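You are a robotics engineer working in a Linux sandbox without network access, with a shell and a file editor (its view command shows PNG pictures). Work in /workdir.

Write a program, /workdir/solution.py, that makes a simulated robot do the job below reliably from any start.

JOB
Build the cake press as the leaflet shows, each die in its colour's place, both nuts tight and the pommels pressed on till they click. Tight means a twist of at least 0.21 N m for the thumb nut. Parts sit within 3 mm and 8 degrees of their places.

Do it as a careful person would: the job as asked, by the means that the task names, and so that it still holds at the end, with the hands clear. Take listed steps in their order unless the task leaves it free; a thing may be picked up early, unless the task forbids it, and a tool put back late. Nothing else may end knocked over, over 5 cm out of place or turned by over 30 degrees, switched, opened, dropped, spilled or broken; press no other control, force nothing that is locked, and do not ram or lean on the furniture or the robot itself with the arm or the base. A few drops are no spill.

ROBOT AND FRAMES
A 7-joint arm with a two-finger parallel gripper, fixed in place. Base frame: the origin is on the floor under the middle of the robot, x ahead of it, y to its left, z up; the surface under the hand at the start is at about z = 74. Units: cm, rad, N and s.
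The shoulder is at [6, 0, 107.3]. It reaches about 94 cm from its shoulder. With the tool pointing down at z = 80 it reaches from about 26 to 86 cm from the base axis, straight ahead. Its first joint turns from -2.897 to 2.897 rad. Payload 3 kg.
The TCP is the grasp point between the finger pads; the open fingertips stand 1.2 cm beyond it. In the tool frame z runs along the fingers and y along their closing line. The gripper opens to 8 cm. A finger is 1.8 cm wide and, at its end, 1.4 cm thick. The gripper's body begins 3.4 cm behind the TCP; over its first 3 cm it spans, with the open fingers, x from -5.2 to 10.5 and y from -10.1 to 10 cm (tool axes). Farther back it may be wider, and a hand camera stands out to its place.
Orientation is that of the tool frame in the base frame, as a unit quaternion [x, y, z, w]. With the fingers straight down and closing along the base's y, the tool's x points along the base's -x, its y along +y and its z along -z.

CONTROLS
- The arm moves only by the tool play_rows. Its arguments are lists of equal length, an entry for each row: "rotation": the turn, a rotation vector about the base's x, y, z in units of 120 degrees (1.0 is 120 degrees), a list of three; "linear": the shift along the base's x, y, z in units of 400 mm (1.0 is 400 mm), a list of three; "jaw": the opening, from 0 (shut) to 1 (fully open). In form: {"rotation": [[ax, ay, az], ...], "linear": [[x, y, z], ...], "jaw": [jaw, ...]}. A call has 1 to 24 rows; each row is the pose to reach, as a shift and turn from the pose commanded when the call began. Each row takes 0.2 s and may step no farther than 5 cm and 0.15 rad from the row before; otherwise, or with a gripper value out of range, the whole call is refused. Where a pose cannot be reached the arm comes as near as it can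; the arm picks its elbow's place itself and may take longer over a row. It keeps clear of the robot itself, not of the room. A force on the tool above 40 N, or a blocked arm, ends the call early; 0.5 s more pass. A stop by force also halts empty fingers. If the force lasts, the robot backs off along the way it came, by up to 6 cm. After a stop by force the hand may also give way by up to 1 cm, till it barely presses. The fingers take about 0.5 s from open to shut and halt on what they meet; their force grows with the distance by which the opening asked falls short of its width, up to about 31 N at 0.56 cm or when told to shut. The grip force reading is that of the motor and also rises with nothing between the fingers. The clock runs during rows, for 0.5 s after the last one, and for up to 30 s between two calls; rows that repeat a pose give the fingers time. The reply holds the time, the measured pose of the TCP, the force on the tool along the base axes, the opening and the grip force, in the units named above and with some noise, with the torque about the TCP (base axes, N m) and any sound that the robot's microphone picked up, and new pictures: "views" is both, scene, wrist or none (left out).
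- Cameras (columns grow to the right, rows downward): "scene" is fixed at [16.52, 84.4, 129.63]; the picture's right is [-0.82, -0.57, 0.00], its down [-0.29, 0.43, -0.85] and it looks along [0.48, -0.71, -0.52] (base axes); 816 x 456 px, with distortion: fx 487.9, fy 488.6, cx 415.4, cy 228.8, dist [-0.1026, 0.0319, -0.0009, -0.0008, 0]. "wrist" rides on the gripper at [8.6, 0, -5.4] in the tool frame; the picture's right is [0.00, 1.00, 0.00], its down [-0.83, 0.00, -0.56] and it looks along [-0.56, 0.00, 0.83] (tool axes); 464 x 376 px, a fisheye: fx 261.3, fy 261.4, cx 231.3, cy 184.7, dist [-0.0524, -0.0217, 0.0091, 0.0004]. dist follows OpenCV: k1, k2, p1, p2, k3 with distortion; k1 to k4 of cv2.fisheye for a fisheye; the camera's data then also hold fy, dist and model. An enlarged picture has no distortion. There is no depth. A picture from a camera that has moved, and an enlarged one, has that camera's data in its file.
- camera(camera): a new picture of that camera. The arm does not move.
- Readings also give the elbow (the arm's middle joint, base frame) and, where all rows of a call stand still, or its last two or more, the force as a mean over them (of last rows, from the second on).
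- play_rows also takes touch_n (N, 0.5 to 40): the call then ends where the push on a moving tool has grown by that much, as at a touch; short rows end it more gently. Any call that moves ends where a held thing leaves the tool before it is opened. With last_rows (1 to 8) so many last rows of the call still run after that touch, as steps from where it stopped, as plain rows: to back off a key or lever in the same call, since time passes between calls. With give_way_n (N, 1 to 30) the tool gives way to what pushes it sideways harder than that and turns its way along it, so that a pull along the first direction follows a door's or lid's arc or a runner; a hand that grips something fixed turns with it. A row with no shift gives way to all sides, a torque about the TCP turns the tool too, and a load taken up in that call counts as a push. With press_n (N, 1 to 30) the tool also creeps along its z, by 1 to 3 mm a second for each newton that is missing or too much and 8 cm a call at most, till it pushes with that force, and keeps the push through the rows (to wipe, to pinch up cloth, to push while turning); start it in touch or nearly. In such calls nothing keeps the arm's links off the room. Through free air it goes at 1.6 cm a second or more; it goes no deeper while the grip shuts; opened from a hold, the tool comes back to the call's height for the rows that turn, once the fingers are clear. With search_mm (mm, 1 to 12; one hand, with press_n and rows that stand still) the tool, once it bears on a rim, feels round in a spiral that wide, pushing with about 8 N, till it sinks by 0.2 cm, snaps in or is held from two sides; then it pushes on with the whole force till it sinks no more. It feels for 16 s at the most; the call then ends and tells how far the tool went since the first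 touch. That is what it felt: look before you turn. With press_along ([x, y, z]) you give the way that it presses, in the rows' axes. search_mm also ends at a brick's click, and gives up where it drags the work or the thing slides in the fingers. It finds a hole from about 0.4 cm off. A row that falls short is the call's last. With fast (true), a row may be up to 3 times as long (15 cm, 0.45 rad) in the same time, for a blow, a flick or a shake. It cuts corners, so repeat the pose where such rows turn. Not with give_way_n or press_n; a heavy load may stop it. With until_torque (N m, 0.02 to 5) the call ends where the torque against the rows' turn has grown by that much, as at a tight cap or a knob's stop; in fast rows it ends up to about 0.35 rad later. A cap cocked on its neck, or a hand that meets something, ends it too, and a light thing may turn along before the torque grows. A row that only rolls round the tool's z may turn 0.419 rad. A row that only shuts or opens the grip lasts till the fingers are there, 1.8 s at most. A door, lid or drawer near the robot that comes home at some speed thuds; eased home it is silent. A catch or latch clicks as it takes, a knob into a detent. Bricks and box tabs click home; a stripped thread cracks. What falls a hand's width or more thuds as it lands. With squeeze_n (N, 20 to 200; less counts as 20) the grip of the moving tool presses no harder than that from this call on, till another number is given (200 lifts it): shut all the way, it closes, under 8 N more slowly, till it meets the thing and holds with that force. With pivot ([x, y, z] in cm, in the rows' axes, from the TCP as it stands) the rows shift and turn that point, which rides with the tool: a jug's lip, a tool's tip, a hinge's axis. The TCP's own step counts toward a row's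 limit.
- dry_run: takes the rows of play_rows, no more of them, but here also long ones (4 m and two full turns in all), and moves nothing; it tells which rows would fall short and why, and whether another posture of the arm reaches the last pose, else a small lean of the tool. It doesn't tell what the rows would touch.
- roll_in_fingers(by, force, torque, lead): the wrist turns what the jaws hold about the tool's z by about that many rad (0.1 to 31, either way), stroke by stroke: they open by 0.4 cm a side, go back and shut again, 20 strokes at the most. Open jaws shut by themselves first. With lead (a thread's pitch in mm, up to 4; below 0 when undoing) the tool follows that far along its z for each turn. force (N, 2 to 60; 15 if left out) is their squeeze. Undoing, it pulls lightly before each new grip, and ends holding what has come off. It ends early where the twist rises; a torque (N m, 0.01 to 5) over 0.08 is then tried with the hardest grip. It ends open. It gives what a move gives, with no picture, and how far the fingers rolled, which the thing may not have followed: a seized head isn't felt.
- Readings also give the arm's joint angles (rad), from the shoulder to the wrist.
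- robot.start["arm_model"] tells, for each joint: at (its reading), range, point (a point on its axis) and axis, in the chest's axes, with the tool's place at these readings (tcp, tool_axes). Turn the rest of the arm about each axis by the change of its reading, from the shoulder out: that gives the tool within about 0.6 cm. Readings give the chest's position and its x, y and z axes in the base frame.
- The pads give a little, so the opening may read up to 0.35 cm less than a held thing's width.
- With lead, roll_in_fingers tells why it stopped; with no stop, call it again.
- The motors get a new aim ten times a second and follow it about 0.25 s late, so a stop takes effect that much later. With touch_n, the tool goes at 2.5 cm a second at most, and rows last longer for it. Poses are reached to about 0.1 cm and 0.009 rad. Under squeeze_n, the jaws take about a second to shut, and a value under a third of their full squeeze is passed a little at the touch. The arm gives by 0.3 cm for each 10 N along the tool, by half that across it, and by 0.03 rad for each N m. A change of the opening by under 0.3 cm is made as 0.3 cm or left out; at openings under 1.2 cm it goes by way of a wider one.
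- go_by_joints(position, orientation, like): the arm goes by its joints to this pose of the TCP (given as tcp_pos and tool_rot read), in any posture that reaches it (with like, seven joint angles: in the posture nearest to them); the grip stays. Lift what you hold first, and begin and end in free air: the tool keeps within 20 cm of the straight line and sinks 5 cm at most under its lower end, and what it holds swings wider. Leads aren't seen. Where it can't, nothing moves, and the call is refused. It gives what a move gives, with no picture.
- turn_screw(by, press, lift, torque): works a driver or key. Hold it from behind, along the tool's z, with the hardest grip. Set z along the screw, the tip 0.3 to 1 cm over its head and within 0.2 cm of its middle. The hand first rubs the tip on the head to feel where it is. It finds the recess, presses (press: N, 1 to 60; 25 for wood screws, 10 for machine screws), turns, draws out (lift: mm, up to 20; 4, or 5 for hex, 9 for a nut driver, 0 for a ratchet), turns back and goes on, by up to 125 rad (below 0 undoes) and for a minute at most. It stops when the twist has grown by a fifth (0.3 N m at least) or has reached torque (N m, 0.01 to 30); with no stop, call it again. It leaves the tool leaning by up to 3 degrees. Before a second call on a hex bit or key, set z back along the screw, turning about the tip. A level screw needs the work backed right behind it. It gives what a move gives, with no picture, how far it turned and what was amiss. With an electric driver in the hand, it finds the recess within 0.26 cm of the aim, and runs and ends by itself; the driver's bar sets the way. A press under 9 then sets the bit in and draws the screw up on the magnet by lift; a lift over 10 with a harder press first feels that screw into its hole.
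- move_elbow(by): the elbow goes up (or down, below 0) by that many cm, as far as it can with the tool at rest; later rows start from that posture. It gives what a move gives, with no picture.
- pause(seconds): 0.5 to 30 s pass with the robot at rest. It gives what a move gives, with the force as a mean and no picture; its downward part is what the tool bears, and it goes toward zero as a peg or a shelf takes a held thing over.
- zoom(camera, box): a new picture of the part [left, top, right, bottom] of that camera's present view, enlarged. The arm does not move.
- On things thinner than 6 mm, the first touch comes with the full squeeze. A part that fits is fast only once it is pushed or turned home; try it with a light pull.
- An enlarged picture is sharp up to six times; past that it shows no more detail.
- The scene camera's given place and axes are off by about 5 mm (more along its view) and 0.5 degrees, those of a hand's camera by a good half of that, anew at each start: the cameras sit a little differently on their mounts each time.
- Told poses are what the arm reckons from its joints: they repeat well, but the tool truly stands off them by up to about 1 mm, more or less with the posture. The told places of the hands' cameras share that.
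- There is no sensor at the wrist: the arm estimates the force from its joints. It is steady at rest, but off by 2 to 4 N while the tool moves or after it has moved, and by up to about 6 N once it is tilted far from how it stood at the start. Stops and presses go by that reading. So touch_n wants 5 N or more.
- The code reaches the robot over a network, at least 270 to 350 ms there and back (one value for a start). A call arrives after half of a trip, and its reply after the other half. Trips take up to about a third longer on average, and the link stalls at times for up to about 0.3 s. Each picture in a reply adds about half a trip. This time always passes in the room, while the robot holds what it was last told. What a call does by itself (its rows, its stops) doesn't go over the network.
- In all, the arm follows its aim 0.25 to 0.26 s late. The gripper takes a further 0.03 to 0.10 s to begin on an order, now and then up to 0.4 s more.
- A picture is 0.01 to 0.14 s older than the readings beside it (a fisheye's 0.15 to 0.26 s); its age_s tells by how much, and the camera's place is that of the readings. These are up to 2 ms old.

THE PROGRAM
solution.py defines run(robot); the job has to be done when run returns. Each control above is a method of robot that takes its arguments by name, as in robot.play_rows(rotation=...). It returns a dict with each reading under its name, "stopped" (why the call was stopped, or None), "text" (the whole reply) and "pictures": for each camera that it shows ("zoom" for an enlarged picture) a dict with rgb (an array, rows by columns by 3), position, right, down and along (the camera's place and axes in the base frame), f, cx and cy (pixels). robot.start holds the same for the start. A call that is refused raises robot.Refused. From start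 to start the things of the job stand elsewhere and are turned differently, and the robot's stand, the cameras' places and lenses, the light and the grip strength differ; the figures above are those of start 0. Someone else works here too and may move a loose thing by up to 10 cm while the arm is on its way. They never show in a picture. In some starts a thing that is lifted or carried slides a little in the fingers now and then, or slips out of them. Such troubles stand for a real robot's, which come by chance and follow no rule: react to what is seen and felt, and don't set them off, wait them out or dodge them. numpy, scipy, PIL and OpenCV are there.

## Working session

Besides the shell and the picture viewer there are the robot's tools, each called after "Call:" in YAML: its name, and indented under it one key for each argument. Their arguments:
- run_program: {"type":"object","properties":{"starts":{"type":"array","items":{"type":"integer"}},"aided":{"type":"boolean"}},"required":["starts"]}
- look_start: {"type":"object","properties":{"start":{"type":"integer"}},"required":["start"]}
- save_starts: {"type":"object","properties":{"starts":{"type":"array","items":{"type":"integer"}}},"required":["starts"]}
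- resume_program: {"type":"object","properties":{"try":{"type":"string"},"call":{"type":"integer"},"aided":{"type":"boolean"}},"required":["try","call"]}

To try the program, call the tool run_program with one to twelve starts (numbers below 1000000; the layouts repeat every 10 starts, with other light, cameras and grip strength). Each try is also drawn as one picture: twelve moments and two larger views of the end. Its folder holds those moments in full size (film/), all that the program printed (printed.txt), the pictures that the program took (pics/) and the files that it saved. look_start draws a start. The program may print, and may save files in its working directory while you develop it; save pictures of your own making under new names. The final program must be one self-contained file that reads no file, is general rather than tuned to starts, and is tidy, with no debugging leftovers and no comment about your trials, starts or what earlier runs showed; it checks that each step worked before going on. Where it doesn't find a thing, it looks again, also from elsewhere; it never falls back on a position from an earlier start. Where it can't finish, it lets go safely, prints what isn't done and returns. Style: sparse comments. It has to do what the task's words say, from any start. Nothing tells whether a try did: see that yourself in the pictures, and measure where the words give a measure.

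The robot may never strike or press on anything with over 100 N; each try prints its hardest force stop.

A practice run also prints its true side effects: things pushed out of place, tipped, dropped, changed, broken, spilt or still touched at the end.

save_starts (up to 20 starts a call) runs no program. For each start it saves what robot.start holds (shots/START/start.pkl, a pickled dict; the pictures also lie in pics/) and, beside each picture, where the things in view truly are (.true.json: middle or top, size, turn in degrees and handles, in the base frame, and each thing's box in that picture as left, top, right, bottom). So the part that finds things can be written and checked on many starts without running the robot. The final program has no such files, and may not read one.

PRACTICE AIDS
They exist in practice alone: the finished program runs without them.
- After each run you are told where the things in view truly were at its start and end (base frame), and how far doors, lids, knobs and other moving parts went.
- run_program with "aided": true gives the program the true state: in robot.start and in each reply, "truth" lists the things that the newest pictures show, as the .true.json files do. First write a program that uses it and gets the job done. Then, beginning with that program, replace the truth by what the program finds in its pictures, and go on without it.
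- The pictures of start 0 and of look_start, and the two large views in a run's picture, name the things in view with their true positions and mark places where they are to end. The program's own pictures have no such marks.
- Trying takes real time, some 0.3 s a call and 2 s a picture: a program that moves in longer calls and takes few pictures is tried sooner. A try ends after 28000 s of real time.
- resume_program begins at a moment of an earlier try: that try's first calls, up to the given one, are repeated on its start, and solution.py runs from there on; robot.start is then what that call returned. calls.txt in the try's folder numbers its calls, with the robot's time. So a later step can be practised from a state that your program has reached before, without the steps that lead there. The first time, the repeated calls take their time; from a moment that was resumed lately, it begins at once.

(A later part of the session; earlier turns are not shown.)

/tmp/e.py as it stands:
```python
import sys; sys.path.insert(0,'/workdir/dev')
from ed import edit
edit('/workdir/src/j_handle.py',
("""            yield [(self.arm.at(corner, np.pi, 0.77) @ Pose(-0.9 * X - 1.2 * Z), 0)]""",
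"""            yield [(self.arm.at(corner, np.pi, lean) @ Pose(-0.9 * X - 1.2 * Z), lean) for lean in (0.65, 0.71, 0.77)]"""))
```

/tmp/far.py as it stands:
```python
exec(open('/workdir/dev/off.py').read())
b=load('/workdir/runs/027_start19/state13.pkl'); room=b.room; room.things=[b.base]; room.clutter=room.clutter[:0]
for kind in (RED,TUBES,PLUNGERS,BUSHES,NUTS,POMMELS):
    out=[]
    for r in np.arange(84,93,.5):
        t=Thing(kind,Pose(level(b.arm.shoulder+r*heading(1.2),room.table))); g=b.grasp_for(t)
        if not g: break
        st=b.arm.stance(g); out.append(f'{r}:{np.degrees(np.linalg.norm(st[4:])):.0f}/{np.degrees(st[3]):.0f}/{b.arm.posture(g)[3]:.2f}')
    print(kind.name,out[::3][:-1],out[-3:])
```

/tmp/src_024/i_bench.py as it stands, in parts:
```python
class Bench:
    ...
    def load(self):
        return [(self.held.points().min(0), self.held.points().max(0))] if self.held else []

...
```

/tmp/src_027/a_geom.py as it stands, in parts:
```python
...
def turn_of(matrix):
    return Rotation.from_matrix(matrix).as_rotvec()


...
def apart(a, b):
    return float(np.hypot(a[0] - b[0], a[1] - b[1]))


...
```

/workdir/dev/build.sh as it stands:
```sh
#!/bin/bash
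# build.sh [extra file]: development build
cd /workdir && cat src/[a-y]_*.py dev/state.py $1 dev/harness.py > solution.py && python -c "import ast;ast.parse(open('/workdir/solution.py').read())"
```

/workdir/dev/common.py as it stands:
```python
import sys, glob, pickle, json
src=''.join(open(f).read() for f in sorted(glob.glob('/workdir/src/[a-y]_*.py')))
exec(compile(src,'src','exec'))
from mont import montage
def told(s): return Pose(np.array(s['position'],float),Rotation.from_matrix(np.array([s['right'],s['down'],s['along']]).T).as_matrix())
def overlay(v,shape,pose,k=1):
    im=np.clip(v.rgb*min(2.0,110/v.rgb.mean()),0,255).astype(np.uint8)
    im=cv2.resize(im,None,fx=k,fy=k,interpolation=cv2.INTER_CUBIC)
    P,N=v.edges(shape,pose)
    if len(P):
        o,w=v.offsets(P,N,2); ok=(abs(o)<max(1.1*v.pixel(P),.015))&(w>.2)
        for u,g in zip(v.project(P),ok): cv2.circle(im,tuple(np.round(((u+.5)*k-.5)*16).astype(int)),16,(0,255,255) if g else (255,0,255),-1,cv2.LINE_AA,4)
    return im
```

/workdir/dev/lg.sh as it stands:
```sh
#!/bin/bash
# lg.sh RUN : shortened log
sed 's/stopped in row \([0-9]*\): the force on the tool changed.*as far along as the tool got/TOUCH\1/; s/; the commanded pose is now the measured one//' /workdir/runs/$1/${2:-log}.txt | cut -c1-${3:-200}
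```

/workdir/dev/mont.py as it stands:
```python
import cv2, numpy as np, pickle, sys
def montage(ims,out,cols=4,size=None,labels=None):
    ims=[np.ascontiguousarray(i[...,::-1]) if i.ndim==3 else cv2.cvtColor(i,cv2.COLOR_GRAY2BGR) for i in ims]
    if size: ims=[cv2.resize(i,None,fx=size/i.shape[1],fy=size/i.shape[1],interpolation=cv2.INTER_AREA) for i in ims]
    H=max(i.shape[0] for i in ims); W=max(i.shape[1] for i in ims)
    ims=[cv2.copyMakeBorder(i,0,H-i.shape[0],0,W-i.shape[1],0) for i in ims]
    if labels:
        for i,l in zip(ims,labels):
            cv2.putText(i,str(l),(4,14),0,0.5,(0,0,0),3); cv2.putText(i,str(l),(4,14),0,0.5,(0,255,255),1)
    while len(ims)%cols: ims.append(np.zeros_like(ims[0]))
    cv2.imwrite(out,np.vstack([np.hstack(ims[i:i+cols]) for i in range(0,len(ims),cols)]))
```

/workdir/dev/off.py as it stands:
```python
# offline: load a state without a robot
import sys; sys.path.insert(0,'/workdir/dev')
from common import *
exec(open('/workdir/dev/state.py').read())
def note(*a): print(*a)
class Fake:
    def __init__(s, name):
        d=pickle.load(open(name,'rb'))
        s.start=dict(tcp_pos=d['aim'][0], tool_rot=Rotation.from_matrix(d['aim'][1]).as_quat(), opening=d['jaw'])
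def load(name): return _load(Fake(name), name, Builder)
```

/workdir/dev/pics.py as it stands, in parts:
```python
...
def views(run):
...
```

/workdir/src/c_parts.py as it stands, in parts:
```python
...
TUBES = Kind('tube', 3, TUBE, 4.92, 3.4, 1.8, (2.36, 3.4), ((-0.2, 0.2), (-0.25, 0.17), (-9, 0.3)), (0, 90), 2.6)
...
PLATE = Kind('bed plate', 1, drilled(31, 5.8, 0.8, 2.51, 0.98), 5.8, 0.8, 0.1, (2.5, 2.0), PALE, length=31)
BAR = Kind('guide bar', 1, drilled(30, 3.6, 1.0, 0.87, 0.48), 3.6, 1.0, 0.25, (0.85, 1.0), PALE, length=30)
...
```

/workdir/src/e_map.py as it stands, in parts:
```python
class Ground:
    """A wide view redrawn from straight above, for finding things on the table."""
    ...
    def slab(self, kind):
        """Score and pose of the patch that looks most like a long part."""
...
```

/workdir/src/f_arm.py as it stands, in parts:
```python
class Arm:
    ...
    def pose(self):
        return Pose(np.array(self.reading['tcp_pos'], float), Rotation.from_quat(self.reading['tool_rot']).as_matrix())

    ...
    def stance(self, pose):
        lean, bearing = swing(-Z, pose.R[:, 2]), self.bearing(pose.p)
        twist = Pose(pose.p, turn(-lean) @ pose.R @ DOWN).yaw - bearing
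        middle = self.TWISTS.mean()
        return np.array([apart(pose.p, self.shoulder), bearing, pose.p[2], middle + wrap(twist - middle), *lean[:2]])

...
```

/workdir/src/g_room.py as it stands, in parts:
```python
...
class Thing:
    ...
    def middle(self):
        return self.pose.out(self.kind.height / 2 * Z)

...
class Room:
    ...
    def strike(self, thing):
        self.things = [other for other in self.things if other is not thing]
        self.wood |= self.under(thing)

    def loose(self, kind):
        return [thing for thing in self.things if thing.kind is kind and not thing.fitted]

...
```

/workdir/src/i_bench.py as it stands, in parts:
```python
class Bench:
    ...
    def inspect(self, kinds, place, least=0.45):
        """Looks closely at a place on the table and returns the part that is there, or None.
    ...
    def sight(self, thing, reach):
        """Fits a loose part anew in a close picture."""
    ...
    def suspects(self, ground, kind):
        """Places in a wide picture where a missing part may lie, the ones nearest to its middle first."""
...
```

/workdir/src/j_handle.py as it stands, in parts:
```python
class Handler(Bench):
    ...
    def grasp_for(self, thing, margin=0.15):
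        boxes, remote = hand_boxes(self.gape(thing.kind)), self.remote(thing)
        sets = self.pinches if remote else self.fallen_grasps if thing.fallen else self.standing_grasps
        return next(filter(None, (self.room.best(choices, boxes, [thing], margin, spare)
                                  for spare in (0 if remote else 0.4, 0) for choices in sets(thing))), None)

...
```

```bash
cd /workdir && sed -i "s#/workdir/src/j_handle#src/j_handle#" /tmp/e.py && python /tmp/e.py; python /tmp/far.py; dev/lg.sh 028_start24 log 220 | grep -n -B3 -A14 '^#30[5-9]' | head -50; dev/lg.sh 028_start25 log 200 | grep -A12 'INJECT' | head -30
```

```text
red die ['84.0:22/140/0.75', '85.5:22/175/0.64', '87.0:30/175/0.47', '88.5:37/180/0.33'] ['90.0:44/180/0.19', '90.5:44/180/0.19', '91.0:44/180/0.19']
tube ['84.0:15/10/0.81', '85.5:22/165/0.67', '87.0:30/165/0.50', '88.5:37/170/0.32', '90.0:44/180/0.22'] ['91.0:44/180/0.22', '91.5:44/180/0.22', '92.0:44/180/0.22']
plunger ['84.0:15/150/0.90', '85.5:22/150/0.77', '87.0:30/150/0.62', '88.5:30/165/0.57', '90.0:37/180/0.41'] ['91.5:44/180/0.30', '92.0:44/180/0.30', '92.5:44/180/0.30']
bush ['84.0:22/140/0.75', '85.5:22/170/0.65', '87.0:30/170/0.48', '88.5:37/175/0.31'] ['89.5:44/180/0.19', '90.0:44/180/0.19', '90.5:44/180/0.19']
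thumb nut ['84.0:22/140/0.75', '85.5:22/180/0.64', '87.0:30/175/0.47', '88.5:37/180/0.33'] ['89.5:44/180/0.19', '90.0:44/180/0.19', '90.5:44/180/0.19']
pommel ['84.0:22/140/0.75', '85.5:22/170/0.65', '87.0:30/175/0.47', '88.5:37/175/0.31'] ['90.0:44/180/0.19', '90.5:44/180/0.19', '91.0:44/180/0.19']
106-#298 inspect [50.006 43.123 74] [[tube 0 0.7 71] [tube 90 0.23 -56]]
107-#301 sight tube 0.936 [0.053 -0.004 0.009] [0 -0 0] [15 0 -0]
108-#304 grip 4.85 42
109:#306 hold tube 0.751 [-0.048 0.004 2.997] [0.001 -0.002 -0.052] [0.048 -0.104 0] 4.85
110:#307 TROUBLE the part slipped out of the fingers
111-#312 inspect [62.553 8.654 74] [[tube 0 0.17 -79] [tube 90 0.18 -71]]
112-#313 inspect [89.92 5.247 74] [[tube 0 0.28 -45] [tube 90 0.56 29]]
113-#316 inspect [91.787 6.302 74] [[tube 0 0.21 -69] [tube 90 0.33 -17]]
114-#317 inspect [93.746 -15.829 74] [[tube 0 0.26 -52] [tube 90 0.3 -42]]
115-#318 inspect [97.218 -11.12 74] [[tube 0 0.28 -47] [tube 90 0.29 -44]]
116-#319 inspect [98.019 -6.908 74] [[tube 0 0.19 -73] [tube 90 0.24 -53]]
117-#320 inspect [98.895 -4.147 74] [[tube 0 0.21 -66] [tube 90 0.28 -33]]
118-#321 inspect [100.334 -0.78 74] [[tube 0 0.22 -58] [tube 90 0.29 -35]]
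119-#322 inspect [101.512 2.508 74] [[tube 0 0.28 -26] [tube 90 0.33 -21]]
120-#323 inspect [96.327 10.332 74] [[tube 0 0.22 -63] [tube 90 0.56 27]]
121-#326 inspect [97.555 10.09 74] [[tube 0 0.18 -75] [tube 90 0.58 33]]
122-#326 TROUBLE the hand cannot get at the tube
123-#330 inspect [97.321 9.683 74] [[tube 0 0.2 -69] [tube 90 0.5 14]]
124-#331 inspect [93.685 -14.52 74] [[tube 0 0.27 -50] [tube 90 0.27 -50]]
#101 INJECT at [63.796 3.506 88.129]
#103 TROUBLE the part slipped out of the fingers
#107 seated bed plate 0.245 [0.087 0.031 0.718]
#107 TROUBLE the bed plate was not seen on its seat
#115 base again 0.688 [-0.052 0.037 -0] -0.029
#118 seated bed plate 0.245 [0.2 0.057 0.661]
#118 TROUBLE the bed plate was not seen on its seat
#126 base again 0.673 [-0.018 0.013 -0] -0.028
#141 TROUBLE the hand cannot get at the bed plate
#146 TROUBLE the hand cannot get at the bed plate
#151 TROUBLE the hand cannot get at the bed plate
#156 TROUBLE the hand cannot get at the bed plate
#158 end 374.027 29.94
```

```bash
cd /workdir && cat > /tmp/t1.py <<'E'
exec(open('/workdir/dev/pics.py').read())
import time
run='runs/028_start24'; get,d=views(run); st=sorted(glob.glob(run+'/state*.pkl'))[-1]; print(st)
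b=load(st); room=b.room
print([(t.kind.name,t.pose.p.round(1)) for t in room.things if t.kind in (TUBES,BAR)])
for t in room.loose(TUBES):
    if apart(t.pose.p,(50,43))<3: room.strike(t)
for n in (311,369,373):
    t0=time.time(); g=Ground(get(n),room.table)
    print(n,g.middle.round(0),[p[:2].round(1) for p in b.suspects(g,TUBES)],round(time.time()-t0,1))
for n,place in ((370,[56.227,30.758,74]),(375,[60.796,30.49,74])):
    t0=time.time(); b.eye.look=lambda pts=None:get(n); t=b.inspect([TUBES],np.array(place)); print(t and (t.pose.p,t.support,t.perched),round(time.time()-t0,1))
for run,ns in (('runs/028_start25',(129,139)),('runs/028_start29',(144,))):
    get,d=views(run); b=load(sorted(glob.glob(run+'/state*.pkl'))[-1])
    print(open(run+'/raw.txt').read().count('zoom'))
    for n in ns:
        try: v=get(n)
        except ValueError: print('no',n); continue
        g=Ground(v,b.room.table); s,p=g.slab(PLATE); print(run,n,s,p.p,np.degrees(p.yaw))
        t=Thing(PLATE,p); b.eye.look=lambda pts=None:v; t0=time.time(); q,sup=b.sight(t,1.3); print('   ',sup,q.p,np.degrees(turn_of(p.R.T@q.R)),t.perched,round(time.time()-t0,1)); t.pose=q
        b.room.things=[x for x in b.room.things if x.kind is not PLATE]+[t]
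        g=b.grasp_for(t); print('   grasp',g and (g.p,np.degrees(b.arm.stance(g)[3:])))
E
python /tmp/t1.py; grep -i -A3 'plate' runs/028_start25/*.txt | grep -i 'end' | head; ls runs/028_start25 | grep -v fit_
```

```text
runs/028_start24/state06.pkl
[('guide bar', array([47.8, 21.1, 74. ])), ('tube', array([52.2, 39.2, 73.9])), ('tube', array([67.8,  2.5, 75.5])), ('tube', array([67.6, 10.3, 75.6]))]
311 [62. 22. 76.] [array([57.1, 26.7]), array([60.4, 29.8]), array([62.6,  8.7]), array([42., 16.]), array([65.5, 52.8]), array([71.4, 52.4]), array([89.9,  5.2])] 0.5
369 [75. 20. 76.] [array([90.8,  7.3]), array([56.2, 30.8]), array([54.1, 25.7]), array([72.4, 52.9])] 0.6
373 [48.  2. 76.] [array([62.7,  1.8]), array([56.8, 27.5]), array([60.3, 30.5])] 0.5
runs/028_start25/log.txt-#158 end 374.027 29.94
calls.txt
film
film.png
log.txt
pics
printed.txt
raw.txt
solution.py
state00.pkl
texts.txtTraceback (most recent call last):
  File "/tmp/t1.py", line 12, in <module>
    t0=time.time(); b.eye.look=lambda pts=None:get(n); t=b.inspect([TUBES],np.array(place)); print(t and (t.pose.p,t.support,t.perched),round(time.time()-t0,1))
                                                         ~~~~~~~~~^^^^^^^^^^^^^^^^^^^^^^^^^
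  File "src", line 1063, in inspect
NameError: name 'note' is not defined. Did you mean: 'None'?
```

```bash
cd /workdir && cat >> dev/off.py <<'E'
import common
np.set_printoptions(precision=2, suppress=True, legacy='1.25')
common.note = note
E
python /tmp/t1.py 2>&1 | tail -n +6 | cut -c1-330
```

```text
inspect [56.23 30.76 74.  ] [('tube', 90, 0.25, -52), ('tube', 0, 0.26, -56), ('tube', 4, 0.33, -58, '^', array([57.8 , 28.54, 76.53]))]
None 3.1
inspect [60.8  30.49 74.  ] [('tube', 84, 0.55, 6, '^', array([60.79, 30.89, 76.93])), ('tube', 90, 0.46, 2), ('tube', 27, 0.43, -28, '^', array([59.77, 29.67, 74.9 ]))]
None 4.3
69
runs/028_start25 129 0.7139955759048462 [69.57  3.51 75.15] 89.99999999999999
    1.0 [69.29  3.38 75.38] [ 4.5  -0.21  0.05] True 5.8
   grasp (array([69.39,  3.37, 76.68]), array([86.99,  0.21,  4.5 ]))
runs/028_start25 139 0.7707837224006653 [69.34  3.39 75.15] 89.99999999999999
    1.0 [69.35  3.34 75.36] [ 4.31 -0.26 -0.01] True 5.3
   grasp (array([69.45,  3.34, 76.66]), array([86.97,  0.26,  4.31]))
166
runs/028_start29 144 0.669364869594574 [56.58  5.41 75.22] 89.99999999999999
    1.0 [56.39  5.21 75.38] [-8.49  0.07  0.1 ] True 5.6
   grasp (array([56.16,  5.21, 76.96]), array([84.22, -0.41, -5.07]))
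```

```bash
cd /workdir && grep -n "0.65, 0.71, 0.77" src/j_handle.py && rm -rf /tmp/src_029 && cp -r src /tmp/src_029 && dev/build.sh dev/t_stress.py && wc -l solution.py
```

```text
80:            yield [(self.arm.at(corner, np.pi, lean) @ Pose(-0.9 * X - 1.2 * Z), lean) for lean in (0.65, 0.71, 0.77)]
1812 solution.py
```

Call:
run_program:
  starts: [20,21,24,25,27,29]

```text
start 20: the program ran to its end; ended at 1312 s after 624 calls; force stops 0; side effects: none; picture: runs/029_start20/film.png
truly, at the start (base frame, cm): press base middle [59.4, 6.4, 79.1], turned -95.0 degrees; bed plate middle [73.3, 0.0, 75.6], turned -87.0 degrees; guide bar middle [48.0, 5.4, 74.5], turned 83.0 degrees; yellow pattern die middle [39.5, 42.5, 74.8], turned 155.0 degrees; forming tube middle [52.6, 36.4, 75.7], turned -101.0 degrees; plunger middle [65.3, -23.6, 78.6], turned 165.0 degrees; guide bush middle [55.3, -27.7, 74.9], turned -119.0 degrees; red pattern die middle [79.7, 43.9, 74.8], turned 19.0 degrees; forming tube middle [63.1, 30.3, 75.7], turned 12.0 degrees; plunger middle [59.8, -15.5, 78.6], turned 20.0 degrees; guide bush middle [80.3, -11.4, 74.9], turned -107.0 degrees; green pattern die middle [33.5, 16.7, 74.8], turned -57.0 degrees; forming tube middle [62.5, 39.7, 75.7], turned 26.0 degrees; plunger middle [48.2, -33.9, 78.6], turned 166.0 degrees; guide bush middle [50.7, -16.2, 74.9], turned -150.0 degrees; black pommel middle [76.6, -25.6, 75.4], turned -15.0 degrees
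truly, at the end (base frame, cm): 
Try 1: the part slipped out of the fingers.
Try 1: the part slipped out of the fingers.
Try 1: the part slipped out of the fingers.
solution.py:813: RuntimeWarning: invalid value encountered in sqrt
  scored.append((2 * np.sqrt(min(room, 1.8)) + np.sqrt(doubt) - cost, pose))
Try 1: the part slipped out of the fingers.
Try 2: the bush is no longer where it was seen.
Try 3: the hand cannot get at the bush.
Try 1: the hand cannot get at the bush.
Try 2: the hand cannot get at the bush.
Try 3: the hand cannot get at the bush.
Try 4: the hand cannot get at the bush.
Try 5: the hand cannot get at the bush.
Try 6: the hand cannot get at the bush.
Try 7: the hand cannot get at the bush.
Try 8: the hand cannot get at the bush.
Try 9: the hand cannot get at the bush.
Stopped, as 9 tries failed. Not fitted: bush, thumb nut, thumb nut, pommel, pommel, pommel.

start 21: the program ran to its end; ended at 2012 s after 818 calls; force stops 1, the hardest at 40 N; side effects: none; picture: runs/029_start21/film.png
truly, at the start (base frame, cm): press base middle [63.5, -7.5, 79.1], turned -89.0 degrees; bed plate middle [74.5, -5.5, 75.6], turned -86.0 degrees; guide bar middle [46.9, -5.1, 74.5], turned 71.0 degrees; yellow pattern die middle [76.9, 34.3, 74.8], turned 44.0 degrees; forming tube middle [71.8, 20.6, 75.7], turned -16.0 degrees; plunger middle [53.0, -26.2, 78.6], turned 8.0 degrees; guide bush middle [40.2, -23.6, 74.9], turned 70.0 degrees; red pattern die middle [35.0, 8.6, 74.8], turned 151.0 degrees; forming tube middle [83.1, 24.3, 75.7], turned -32.0 degrees; plunger middle [64.8, -36.8, 78.6], turned -84.0 degrees; guide bush middle [59.3, -39.0, 74.9], turned 175.0 degrees; green pattern die middle [47.4, 29.3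, 74.8], turned 143.0 degrees; forming tube middle [56.2, 17.4, 75.7], turned 160.0 degrees; plunger middle [73.6, -26.5, 78.6], turned -158.0 degrees; guide bush middle [54.2, -49.3, 74.9], turned -26.0 degrees; black pommel middle [67.1, -30.2, 75.4], turned -97.0 degrees
truly, at the end (base frame, cm): press base middle [63.4, -7.5, 79.1], turned -89.0 degrees; bed plate middle [63.4, -7.5, 76.0], turned 92.0 degrees; guide bar middle [63.5, -7.5, 82.3], turned 91.0 degrees; forming tube middle [63.1, 0.3, 77.3], turned -99.0 degrees; plunger middle [63.4, -7.6, 81.8], turned 29.0 degrees; guide bush middle [63.4, -7.5, 82.7], turned 122.0 degrees; forming tube middle [63.6, -15.3, 77.3], turned -64.0 degrees; plunger middle [63.6, -15.3, 81.8], turned 17.0 degrees; guide bush middle [63.6, -15.3, 82.7], turned 22.0 degrees; forming tube middle [63.4, -7.5, 77.3], turned 145.0 degrees; plunger middle [63.2, 0.3, 81.8], turned -136.0 degrees; guide bush middle [63.2, 0.3, 82.7], turned -37.0 degrees; black pommel middle [63.4, -7.6, 86.6], turned -65.0 degrees; black pommel middle [63.6, -15.3, 86.6], turned 57.0 degrees; black pommel middle [63.2, 0.3, 86.6], turned 28.0 degrees; thumb nut middle [63.8, -21.0, 83.6], turned 49.0 degrees
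Try 1: the part slipped out of the fingers.
Try 1: the part slipped out of the fingers.
Try 1: the part slipped out of the fingers.
Try 1: the tube is no longer where it was seen.
Try 2: the hand met something on its way.
Try 1: the part slipped out of the fingers.
Try 1: the part slipped out of the fingers.
Try 1: the bush was not seen on its seat.
Try 2: the base was not found again.
Try 3: the bush was not seen on its seat.
Try 4: the base was not found again.
Try 5: the bush has slid in the fingers.
Try 1: the part slipped out of the fingers.
Try 1: the hand met something on its way.
Try 2: the hand met something on its way.
The press is built.

start 24: the program ran to its end; ended at 766 s after 419 calls; force stops 0; side effects: none; picture: runs/029_start24/film.png
truly, at the start (base frame, cm): press base middle [67.8, 2.5, 79.1], turned -88.0 degrees; bed plate middle [81.1, 8.1, 75.6], turned -89.0 degrees; guide bar middle [48.0, 21.0, 74.5], turned -142.0 degrees; yellow pattern die middle [73.7, 30.7, 74.8], turned -90.0 degrees; forming tube middle [64.5, 40.6, 75.7], turned 56.0 degrees; plunger middle [71.4, -27.2, 78.6], turned -112.0 degrees; guide bush middle [71.1, -17.7, 74.9], turned 159.0 degrees; red pattern die middle [68.6, 47.5, 74.8], turned -89.0 degrees; forming tube middle [52.3, 39.2, 75.7], turned -7.0 degrees; plunger middle [61.5, -28.1, 78.6], turned -146.0 degrees; guide bush middle [59.7, -9.1, 74.9], turned -173.0 degrees; green pattern die middle [88.1, 32.5, 74.8], turned 72.0 degrees; forming tube middle [65.3, 24.0, 75.7], turned -80.0 degrees; plunger middle [60.1, -19.9, 78.6], turned 15.0 degrees; guide bush middle [77.4, -14.2, 74.9], turned -166.0 degrees; black pommel middle [84.4, -16.4, 75.4], turned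 105.0 degrees
truly, at the end (base frame, cm): press base middle [67.8, 2.5, 79.1], turned -88.0 degrees; bed plate middle [67.8, 2.5, 76.0], turned 92.0 degrees; guide bar middle [48.0, 21.0, 74.5], turned -142.0 degrees; forming tube middle [67.6, 10.3, 77.3], turned -47.0 degrees; plunger middle [84.3, 5.0, 75.4], turned -82.0 degrees; guide bush middle [71.1, -17.7, 74.9], turned 159.0 degrees; forming tube middle [68.1, -5.3, 77.3], turned 122.0 degrees; plunger middle [67.7, 10.3, 81.8], turned -110.0 degrees; guide bush middle [59.7, -9.1, 74.9], turned -173.0 degrees; green pattern die middle [68.0, -5.3, 76.4], turned 34.0 degrees; forming tube middle [67.7, 2.5, 77.3], turned -111.0 degrees; plunger middle [67.7, 2.5, 81.8], turned 41.0 degrees; guide bush middle [77.4, -14.2, 74.9], turned -166.0 degrees; black pommel middle [84.4, -16.4, 75.4], turned 105.0 degrees; black pommel middle [69.0, -34.4, 75.4], turned 135.0 degrees; black pommel middle [53.4, -37.6, 75.4], turned 34.0 degrees
Try 1: the part slipped out of the fingers.
Try 1: the part slipped out of the fingers.
Try 1: the part slipped out of the fingers.
Try 1: the hand cannot get at the plunger.
Try 2: the hand cannot get at the plunger.
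Try 3: the hand cannot get at the plunger.
Try 4: the hand cannot get at the plunger.
Try 5: the hand cannot get at the plunger.
Try 6: the hand cannot get at the plunger.
Try 7: the hand cannot get at the plunger.
Try 8: the hand cannot get at the plunger.
Try 9: the hand cannot get at the plunger.
Stopped, as 9 tries failed. Not fitted: plunger, guide bar, bush, bush, bush, thumb nut, thumb nut, pommel, pommel, pommel.

start 25: the program ran to its end; ended at 553 s after 290 calls; force stops 0; side effects: none; picture: runs/029_start25/film.png
truly, at the start (base frame, cm): press base middle [63.3, 3.6, 79.1], turned -91.0 degrees; bed plate middle [73.9, 5.8, 75.6], turned -91.0 degrees; guide bar middle [52.8, 6.1, 74.5], turned -86.0 degrees; yellow pattern die middle [72.0, 34.9, 74.8], turned 21.0 degrees; forming tube middle [44.7, 46.4, 75.7], turned -168.0 degrees; plunger middle [47.2, -37.3, 78.6], turned 90.0 degrees; guide bush middle [55.1, -21.7, 74.9], turned -98.0 degrees; red pattern die middle [52.3, 37.0, 74.8], turned -11.0 degrees; forming tube middle [59.0, 27.0, 75.7], turned 84.0 degrees; plunger middle [52.9, -14.5, 78.6], turned -171.0 degrees; guide bush middle [62.3, -20.3, 74.9], turned -127.0 degrees; green pattern die middle [67.8, 44.2, 74.8], turned -127.0 degrees; forming tube middle [73.5, 26.2, 75.7], turned 7.0 degrees; plunger middle [68.6, -19.4, 78.6], turned 94.0 degrees; guide bush middle [64.9, -43.6, 74.9], turned -86.0 degrees; black pommel middle [48.6, -31.0, 75.4], turned 66.0 degrees
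truly, at the end (base frame, cm): press base middle [63.3, 3.6, 79.1], turned -91.0 degrees; bed plate middle [63.3, 3.6, 76.0], turned -92.0 degrees; guide bar middle [39.3, 4.6, 74.5], turned -74.0 degrees; yellow pattern die middle [63.5, 11.4, 76.4], turned -6.0 degrees; forming tube middle [44.7, 46.4, 75.7], turned -168.0 degrees; plunger middle [47.2, -37.3, 78.6], turned 90.0 degrees; guide bush middle [55.1, -21.7, 74.9], turned -98.0 degrees; red pattern die middle [63.3, 3.6, 76.4], turned -42.0 degrees; forming tube middle [59.0, 27.0, 75.7], turned 84.0 degrees; plunger middle [52.9, -14.5, 78.6], turned -171.0 degrees; guide bush middle [62.3, -20.3, 74.9], turned -127.0 degrees; green pattern die middle [74.0, 20.3, 74.8], turned -125.0 degrees; forming tube middle [73.5, 26.2, 75.7], turned 7.0 degrees; plunger middle [68.6, -19.4, 78.6], turned 94.0 degrees; guide bush middle [64.9, -43.6, 74.9], turned -86.0 degrees; black pommel middle [48.6, -31.0, 75.4], turned 66.0 degrees
Try 1: the part slipped out of the fingers.
Try 2: the bed plate was not seen on its seat.
Try 3: the bed plate was not seen on its seat.
Try 1: the part slipped out of the fingers.
Try 1: the part slipped out of the fingers.
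Try 2: the hand cannot get at the green die.
Try 3: the hand cannot get at the green die.
Try 4: the hand cannot get at the green die.
Try 5: the hand cannot get at the green die.
Try 6: the hand cannot get at the green die.
Try 7: the hand cannot get at the green die.
Try 8: the hand cannot get at the green die.
Try 9: the hand cannot get at the green die.
Stopped, as 9 tries failed. Not fitted: green die, tube, tube, tube, plunger, plunger, plunger, guide bar, bush, bush, bush, thumb nut, thumb nut, pommel, pommel, pommel.

start 27: the program ran to its end; ended at 3108 s after 946 calls; force stops 0; side effects: none; picture: runs/029_start27/film.png
truly, at the start (base frame, cm): press base middle [67.3, 9.3, 79.1], turned -88.0 degrees; bed plate middle [79.4, 17.3, 75.6], turned -96.0 degrees; guide bar middle [50.3, 7.6, 74.5], turned 121.0 degrees; yellow pattern die middle [51.9, 44.8, 74.8], turned -170.0 degrees; forming tube middle [48.5, 27.7, 75.7], turned -87.0 degrees; plunger middle [55.4, -14.2, 78.6], turned 4.0 degrees; guide bush middle [62.2, -11.9, 74.9], turned -176.0 degrees; red pattern die middle [78.4, 39.3, 74.8], turned -163.0 degrees; forming tube middle [41.5, 43.5, 75.7], turned 143.0 degrees; plunger middle [77.2, -10.9, 78.6], turned 44.0 degrees; guide bush middle [48.2, -21.7, 74.9], turned -54.0 degrees; green pattern die middle [59.9, 54.3, 74.8], turned 174.0 degrees; forming tube middle [69.7, 37.4, 75.7], turned 176.0 degrees; plunger middle [70.2, -20.8, 78.6], turned -102.0 degrees; guide bush middle [57.8, -24.2, 74.9], turned 68.0 degrees; black pommel middle [71.9, -28.6, 75.4], turned -39.0 degrees
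truly, at the end (base frame, cm): press base middle [67.3, 9.3, 79.1], turned -88.0 degrees; bed plate middle [67.3, 9.4, 76.0], turned -88.0 degrees; guide bar middle [67.4, 9.4, 82.3], turned -88.0 degrees; forming tube middle [67.3, 9.4, 77.3], turned -111.0 degrees; plunger middle [67.0, 17.1, 81.8], turned 38.0 degrees; guide bush middle [67.1, 17.1, 82.7], turned 94.0 degrees; forming tube middle [67.6, 1.6, 77.3], turned 131.0 degrees; plunger middle [67.4, 9.4, 81.9], turned 64.0 degrees; guide bush middle [67.6, 1.6, 82.7], turned -38.0 degrees; forming tube middle [67.0, 17.1, 77.3], turned 78.0 degrees; plunger middle [67.6, 1.6, 81.8], turned -82.0 degrees; guide bush middle [67.4, 9.4, 82.7], turned 113.0 degrees; black pommel middle [67.6, 9.4, 86.7], turned -8.0 degrees; black pommel middle [67.0, 17.1, 86.6], turned -43.0 degrees; black pommel middle [73.1, 14.9, 75.4], turned 5.0 degrees; thumb nut middle [66.8, 22.8, 83.6], turned 163.0 degrees
Try 1: the part slipped out of the fingers.
Try 1: the part slipped out of the fingers.
Try 2: the part slipped out of the fingers.
solution.py:813: RuntimeWarning: invalid value encountered in sqrt
  scored.append((2 * np.sqrt(min(room, 1.8)) + np.sqrt(doubt) - cost, pose))
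Try 1: the part slipped out of the fingers.
Try 1: the part slipped out of the fingers.
Try 1: the part slipped out of the fingers.
Try 1: the part slipped out of the fingers.
Try 1: the part slipped out of the fingers.
Try 1: the pommel is no longer where it was seen.
Try 2: the pommel is no longer where it was seen.
Try 3: the pommel is no longer where it was seen.
Try 4: the pommel is no longer where it was seen.
Try 5: the pommel is no longer where it was seen.
Try 6: the pommel is no longer where it was seen.
Try 7: the pommel is no longer where it was seen.
Try 8: the pommel is no longer where it was seen.
Try 9: the pommel is no longer where it was seen.
Stopped, as 9 tries failed. Not fitted: pommel.

start 29: the program ran to its end; ended at 1724 s after 720 calls; force stops 0; side effects: none; picture: runs/029_start29/film.png
truly, at the start (base frame, cm): press base middle [62.9, 5.0, 79.1], turned -90.0 degrees; bed plate middle [72.9, 5.6, 75.6], turned -88.0 degrees; guide bar middle [53.7, 3.3, 74.5], turned -87.0 degrees; yellow pattern die middle [45.7, 41.0, 74.8], turned -109.0 degrees; forming tube middle [61.6, 28.3, 75.7], turned -167.0 degrees; plunger middle [58.8, -19.7, 78.6], turned -87.0 degrees; guide bush middle [59.8, -28.0, 74.9], turned -10.0 degrees; red pattern die middle [74.1, 30.0, 74.8], turned 76.0 degrees; forming tube middle [43.6, 17.9, 75.7], turned 114.0 degrees; plunger middle [34.0, -28.9, 78.6], turned 2.0 degrees; guide bush middle [90.7, -26.3, 74.9], turned -25.0 degrees; green pattern die middle [80.3, 11.7, 74.8], turned -2.0 degrees; forming tube middle [58.2, 42.2, 75.7], turned -110.0 degrees; plunger middle [46.7, -25.3, 78.6], turned 159.0 degrees; guide bush middle [46.4, -35.8, 74.9], turned 105.0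 degrees; black pommel middle [52.2, -42.6, 75.4], turned 84.0 degrees
truly, at the end (base frame, cm): press base middle [62.9, 5.0, 79.1], turned -90.0 degrees; bed plate middle [62.8, 5.0, 76.0], turned -90.0 degrees; guide bar middle [62.9, 5.0, 82.3], turned -90.0 degrees; forming tube middle [62.9, 12.8, 77.3], turned 97.0 degrees; plunger middle [62.8, 5.0, 81.9], turned 13.0 degrees; guide bush middle [62.8, 5.0, 82.7], turned 35.0 degrees; forming tube middle [62.8, 5.0, 77.3], turned 94.0 degrees; plunger middle [62.9, -2.8, 81.8], turned 48.0 degrees; guide bush middle [62.9, 12.8, 82.7], turned 58.0 degrees; forming tube middle [62.9, -2.8, 77.3], turned -110.0 degrees; plunger middle [62.9, 12.8, 81.8], turned -152.0 degrees; guide bush middle [62.9, -2.8, 82.7], turned 165.0 degrees; black pommel middle [62.9, 12.8, 86.6], turned 179.0 degrees; black pommel middle [76.6, 0.2, 75.4], turned 92.0 degrees; black pommel middle [62.9, 5.0, 86.7], turned 114.0 degrees; thumb nut middle [62.9, 18.5, 83.6], turned 3.0 degrees
Try 1: the part slipped out of the fingers.
Try 1: the part slipped out of the fingers.
Try 1: the part slipped out of the fingers.
Try 1: the part slipped out of the fingers.
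Try 1: the part slipped out of the fingers.
Try 1: the part slipped out of the fingers.
Try 1: the hand cannot get at the pommel.
Try 2: the hand cannot get at the pommel.
Try 3: the hand cannot get at the pommel.
Try 4: the hand cannot get at the pommel.
Try 5: the hand cannot get at the pommel.
Try 6: the hand cannot get at the pommel.
Try 7: the hand cannot get at the pommel.
Try 8: the hand cannot get at the pommel.
Try 9: the hand cannot get at the pommel.
Stopped, as 9 tries failed. Not fitted: pommel.
```

```bash
cd /workdir; for s in 20 24 25; do echo "=== $s"; dev/lg.sh 029_start$s log 230 | grep -v STEP | awk '/INJECT/{k=NR} {a[NR]=$0} END{for(i=k;i<=NR&&i<k+22;i++)print a[i]}'; done
```

```text
=== 20
#447 INJECT at [52.092 -3.332 84.414]
#449 TROUBLE the part slipped out of the fingers
#453 inspect [48.172 -10.523 74.09] [[bush 180 0.69 66] [thumb nut 0 0.47 3] [thumb nut 90 0.47 3]]
#458 sight bush 0.085 [-0.476 -0.814 0.013] [0 -0 0] [10 0 -0]
#458 TROUBLE the bush is no longer where it was seen
#462 inspect [80.166 -11.361 74.09] [[bush 63 0.17 -77] [bush 0 0.08 -98] [bush 61 0.17 -100 ^ [79.891 -11.991 76.399]]]
#463 inspect [78.205 -3.529 74.09] [[bush 0 0.73 73] [bush 1 0.76 61 ^ [78.148 -3.559 74.112]] [bush 1 0.75 59 ^ [78.148 -3.551 74.109]]]
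#466 inspect [77.942 -3.544 74.09] [[bush 0 0.76 81] [bush 0 0.77 64 ^ [78.163 -3.547 74.064]] [bush 1 0.76 62 ^ [78.102 -3.532 74.129]]]
#466 TROUBLE the hand cannot get at the bush
#472 sight bush 0.925 [0.105 -0.072 0.024] [0 0 0] [15 0 -0]
#475 grip 2.44 34.9
#477 hold bush 0.97 [-0.028 -0.008 2.412] [-0.016 -0.005 0.026] [-0.051 0.173 -0] 2.44
#479 hold bush 0.939 [-0.03 -0.008 2.416] [-0.002 -0 0.004] [-0.033 0.059 0] 2.44
#479 target bush 0.891 [0.013 -0.049 0.005] [0.048 0.014 -0.005] 19.051
#483 lowered bush 0.044 [0.013 -0.001 0.044] [0.9 -0.7 1.4]
#486 seated bush 0.735 [0.005 -0.013 0.031]
#489 inspect [48.579 -10.905 74.09] [[bush 180 0.73 77] [bush 63 0.46 4] [bush 0 0.4 -12]]
#492 sight bush 0.747 [0.114 0 -0.025] [0 -0 0] [89.431 28.012 -7.506]
#495 grip 2.46 35.2
#497 hold bush 0.862 [-0.145 0.004 -0.255] [-0.009 0.003 -0.021] [0.145 0.021 0] 2.46
#497 park [41.566 -7.068 75.707] 100.478 90 [88.005 -49.062 11.964]
#500 hold bush 0.8 [-0.146 0.003 -0.255] [-0.001 -0.001 0.001] [0.003 0.043 -0] 2.46
=== 24
#331 INJECT at [76.975 5.897 86.961]
#333 TROUBLE the part slipped out of the fingers
#337 inspect [81.448 4.401 73.99] [[plunger 102 0.83 114] [plunger 0 0.22 -71]]
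#342 sight plunger 0.92 [-0.059 -0.006 -0.006] [0 0 -0] [15 0 -0]
#345 grip 1.01 42.5
#347 hold plunger 0.922 [-0.007 -0.013 7.958] [-0.014 0.001 -0.025] [-0.15 0.065 0] 1.01
#349 hold plunger 0.918 [-0.002 -0.012 7.955] [0.005 0.001 -0.003] [0.011 0.014 -0] 1.01
#349 target plunger 0.885 [0.03 0.101 -0.002] [-0.081 -0.067 0.002] 15.323
#352 lowered plunger 0.005 [0.012 -0.024 0.007] [-0.1 0.5 3.1]
#355 seated plunger 0.97 [0.089 0.092 0.021]
#358 inspect [84.315 4.896 73.99] [[plunger 102 0.82 108] [plunger 0 0.22 -69]]
#361 inspect [84.388 4.934 73.99] [[plunger 102 0.84 111] [plunger 0 0.25 -60]]
#361 TROUBLE the hand cannot get at the plunger
#365 inspect [84.322 4.959 73.99] [[plunger 102 0.85 115] [plunger 0 0.25 -61]]
#368 inspect [84.319 4.938 73.99] [[plunger 102 0.83 110] [plunger 0 0.26 -59]]
#368 TROUBLE the hand cannot get at the plunger
#372 inspect [84.322 4.918 73.99] [[plunger 102 0.83 110] [plunger 0 0.21 -72]]
#375 inspect [84.292 4.918 73.99] [[plunger 102 0.83 110] [plunger 0 0.22 -69]]
#375 TROUBLE the hand cannot get at the plunger
#379 inspect [84.287 4.921 73.99] [[plunger 102 0.86 117] [plunger 0 0.24 -65]]
#382 inspect [84.324 4.917 73.99] [[plunger 102 0.85 115] [plunger 0 0.24 -63]]
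#382 TROUBLE the hand cannot get at the plunger
=== 25
#227 INJECT at [74.354 19.139 81.904]
#229 TROUBLE the part slipped out of the fingers
#233 inspect [73.856 20.221 73.94] [[green die 0 0.86 92] [green die 180 0.58 36] [green die 90 0.29 -31]]
#236 inspect [73.666 20.102 73.94] [[green die 0 0.83 86] [green die 180 0.55 29] [green die 90 0.25 -39]]
#239 inspect [73.663 20.14 73.94] [[green die 0 0.84 87] [green die 180 0.56 31] [green die 90 0.25 -39]]
#239 TROUBLE the hand cannot get at the green die
#243 inspect [73.658 20.119 73.94] [[green die 0 0.83 85] [green die 180 0.55 29] [green die 90 0.24 -42]]
#246 inspect [73.645 20.135 73.94] [[green die 0 0.84 87] [green die 180 0.57 34] [green die 90 0.28 -33]]
#246 TROUBLE the hand cannot get at the green die
#250 inspect [73.648 20.12 73.94] [[green die 0 0.84 87] [green die 180 0.56 32] [green die 90 0.28 -34]]
#253 inspect [73.658 20.107 73.94] [[green die 0 0.82 82] [green die 180 0.56 32] [green die 90 0.28 -34]]
#253 TROUBLE the hand cannot get at the green die
#257 inspect [73.659 20.114 73.94] [[green die 0 0.87 93] [green die 180 0.58 36] [green die 90 0.28 -33]]
#260 inspect [73.659 20.117 73.94] [[green die 0 0.85 89] [green die 180 0.57 34] [green die 90 0.31 -27]]
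#260 TROUBLE the hand cannot get at the green die
#264 inspect [73.677 20.12 73.94] [[green die 0 0.84 88] [green die 180 0.56 31] [green die 90 0.24 -41]]
#267 inspect [73.647 20.119 73.94] [[green die 0 0.83 84] [green die 180 0.57 34] [green die 90 0.27 -36]]
#267 TROUBLE the hand cannot get at the green die
#271 inspect [73.665 20.112 73.94] [[green die 0 0.88 96] [green die 180 0.57 33] [green die 90 0.27 -36]]
#274 inspect [73.664 20.106 73.94] [[green die 0 0.83 86] [green die 180 0.57 33] [green die 90 0.26 -37]]
#274 TROUBLE the hand cannot get at the green die
#278 inspect [73.684 20.13 73.94] [[green die 0 0.86 92] [green die 180 0.56 31] [green die 90 0.25 -39]]
```

```bash
cd /workdir && for s in 27 29; do echo "=== $s"; dev/lg.sh 029_start$s log 230 | grep -v STEP | awk '/INJECT/{k=NR} {a[NR]=$0} END{for(i=k;i<=NR&&i<k+16;i++)print a[i]}'; done; echo; dev/lg.sh 029_start20 log 200 | grep -A8 -B4 drawn | head -40
```

```text
=== 27
#628 INJECT at [62.888 2.91 89.517]
#630 TROUBLE the part slipped out of the fingers
#634 inspect [59.2 3.848 74.01] [[thumb nut 180 0.91 115] [thumb nut 40 0.6 24] [thumb nut 0 0.58 21]]
#637 inspect [59.287 3.914 74.01] [[thumb nut 180 0.94 121] [thumb nut 0 0.71 41] [thumb nut 40 0.65 32]]
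#640 sight thumb nut 0.842 [0.07 0.022 0.01] [0 -0 0] [-4.23 -0 -4.833]
#643 grip 3.04 44.1
#645 hold thumb nut 0.833 [-0.034 -0.01 -0.208] [0.014 -0.003 -0.034] [-0.092 1.723 -0.001] 3.04
#645 park [46.135 5.486 75.681] 179.6 180 [25.839 3.878 -5.828]
#648 hold thumb nut 0.931 [-0.043 -0 -0.192] [-0.009 0.009 0.016] [-0.03 0.18 -0] 3.04
#649 set down [-0.009 -0.025 0.025] TOUCH12 [-0.072 0.41 0.103 2.697 -0.325 -0.072 -0.239]
#655 inspect [45.87 5.434 74.01] [[thumb nut 180 0.92 118] [thumb nut 0 0.61 25] [thumb nut 40 0.6 23]]
#659 sight thumb nut 0.77 [-0.207 0.093 0.009] [-0 -0 -0] [172.424 0 29]
#662 grip 3.04 44.2
#664 hold thumb nut 0.84 [0.201 0.001 -0.116] [0.164 0.005 -0.173] [-0.059 -0.354 -0] 3.04
#664 park [46.062 6.208 75.881] 99.67 90 [81.322 -51.5 -0.173]
#667 hold thumb nut 0.829 [0.192 -0 -0.094] [-0.009 -0.001 0.021] [-0.06 0.01 -0] 3.04
=== 29
#627 INJECT at [76.224 2.181 84.207]
#629 TROUBLE the part slipped out of the fingers
#633 inspect [77.365 0.097 74.04] [[pommel 0 0.87 57] [pommel 90 0.47 4] [pommel 135 0.46 3]]
#639 sight pommel 0.807 [-0.083 -0.081 0.011] [0 0 -0] [-25 0 -0]
#642 grip 2.88 41.6
#644 hold pommel 0.937 [0.063 -0.02 2.239] [0.07 -0.016 -0.089] [-0.181 -0.391 -0] 2.88
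#647 hold pommel 0.893 [0.057 -0.027 2.244] [-0.007 -0.007 0.005] [0.159 -0.043 0] 2.88
#647 target pommel 0.907 [-0.045 0.007 0.006] [-0.027 0.037 -0.006] 14.733
#650 lowered pommel 1.146 [0.154 0.01 1.14] [-1.6 -1.4 1.1]
#651 searched 0.186 [0.186 0.026 0.18] None
#652 pushed 0.086 [0.207 0.005 0.08] snap
#656 seated pommel 0.723 [-0.022 0 -0.031]
#659 inspect [76.652 0.179 74.04] [[pommel 0 0.9 59] [pommel 180 0.45 1] [pommel 135 0.45 0]]
#662 inspect [76.662 0.192 74.04] [[pommel 0 0.9 60] [pommel 72 0.45 1] [pommel 135 0.44 -2]]
#662 TROUBLE the hand cannot get at the pommel
#666 inspect [76.671 0.19 74.04] [[pommel 0 0.91 60] [pommel 135 0.46 2] [pommel 72 0.45 0]]
```

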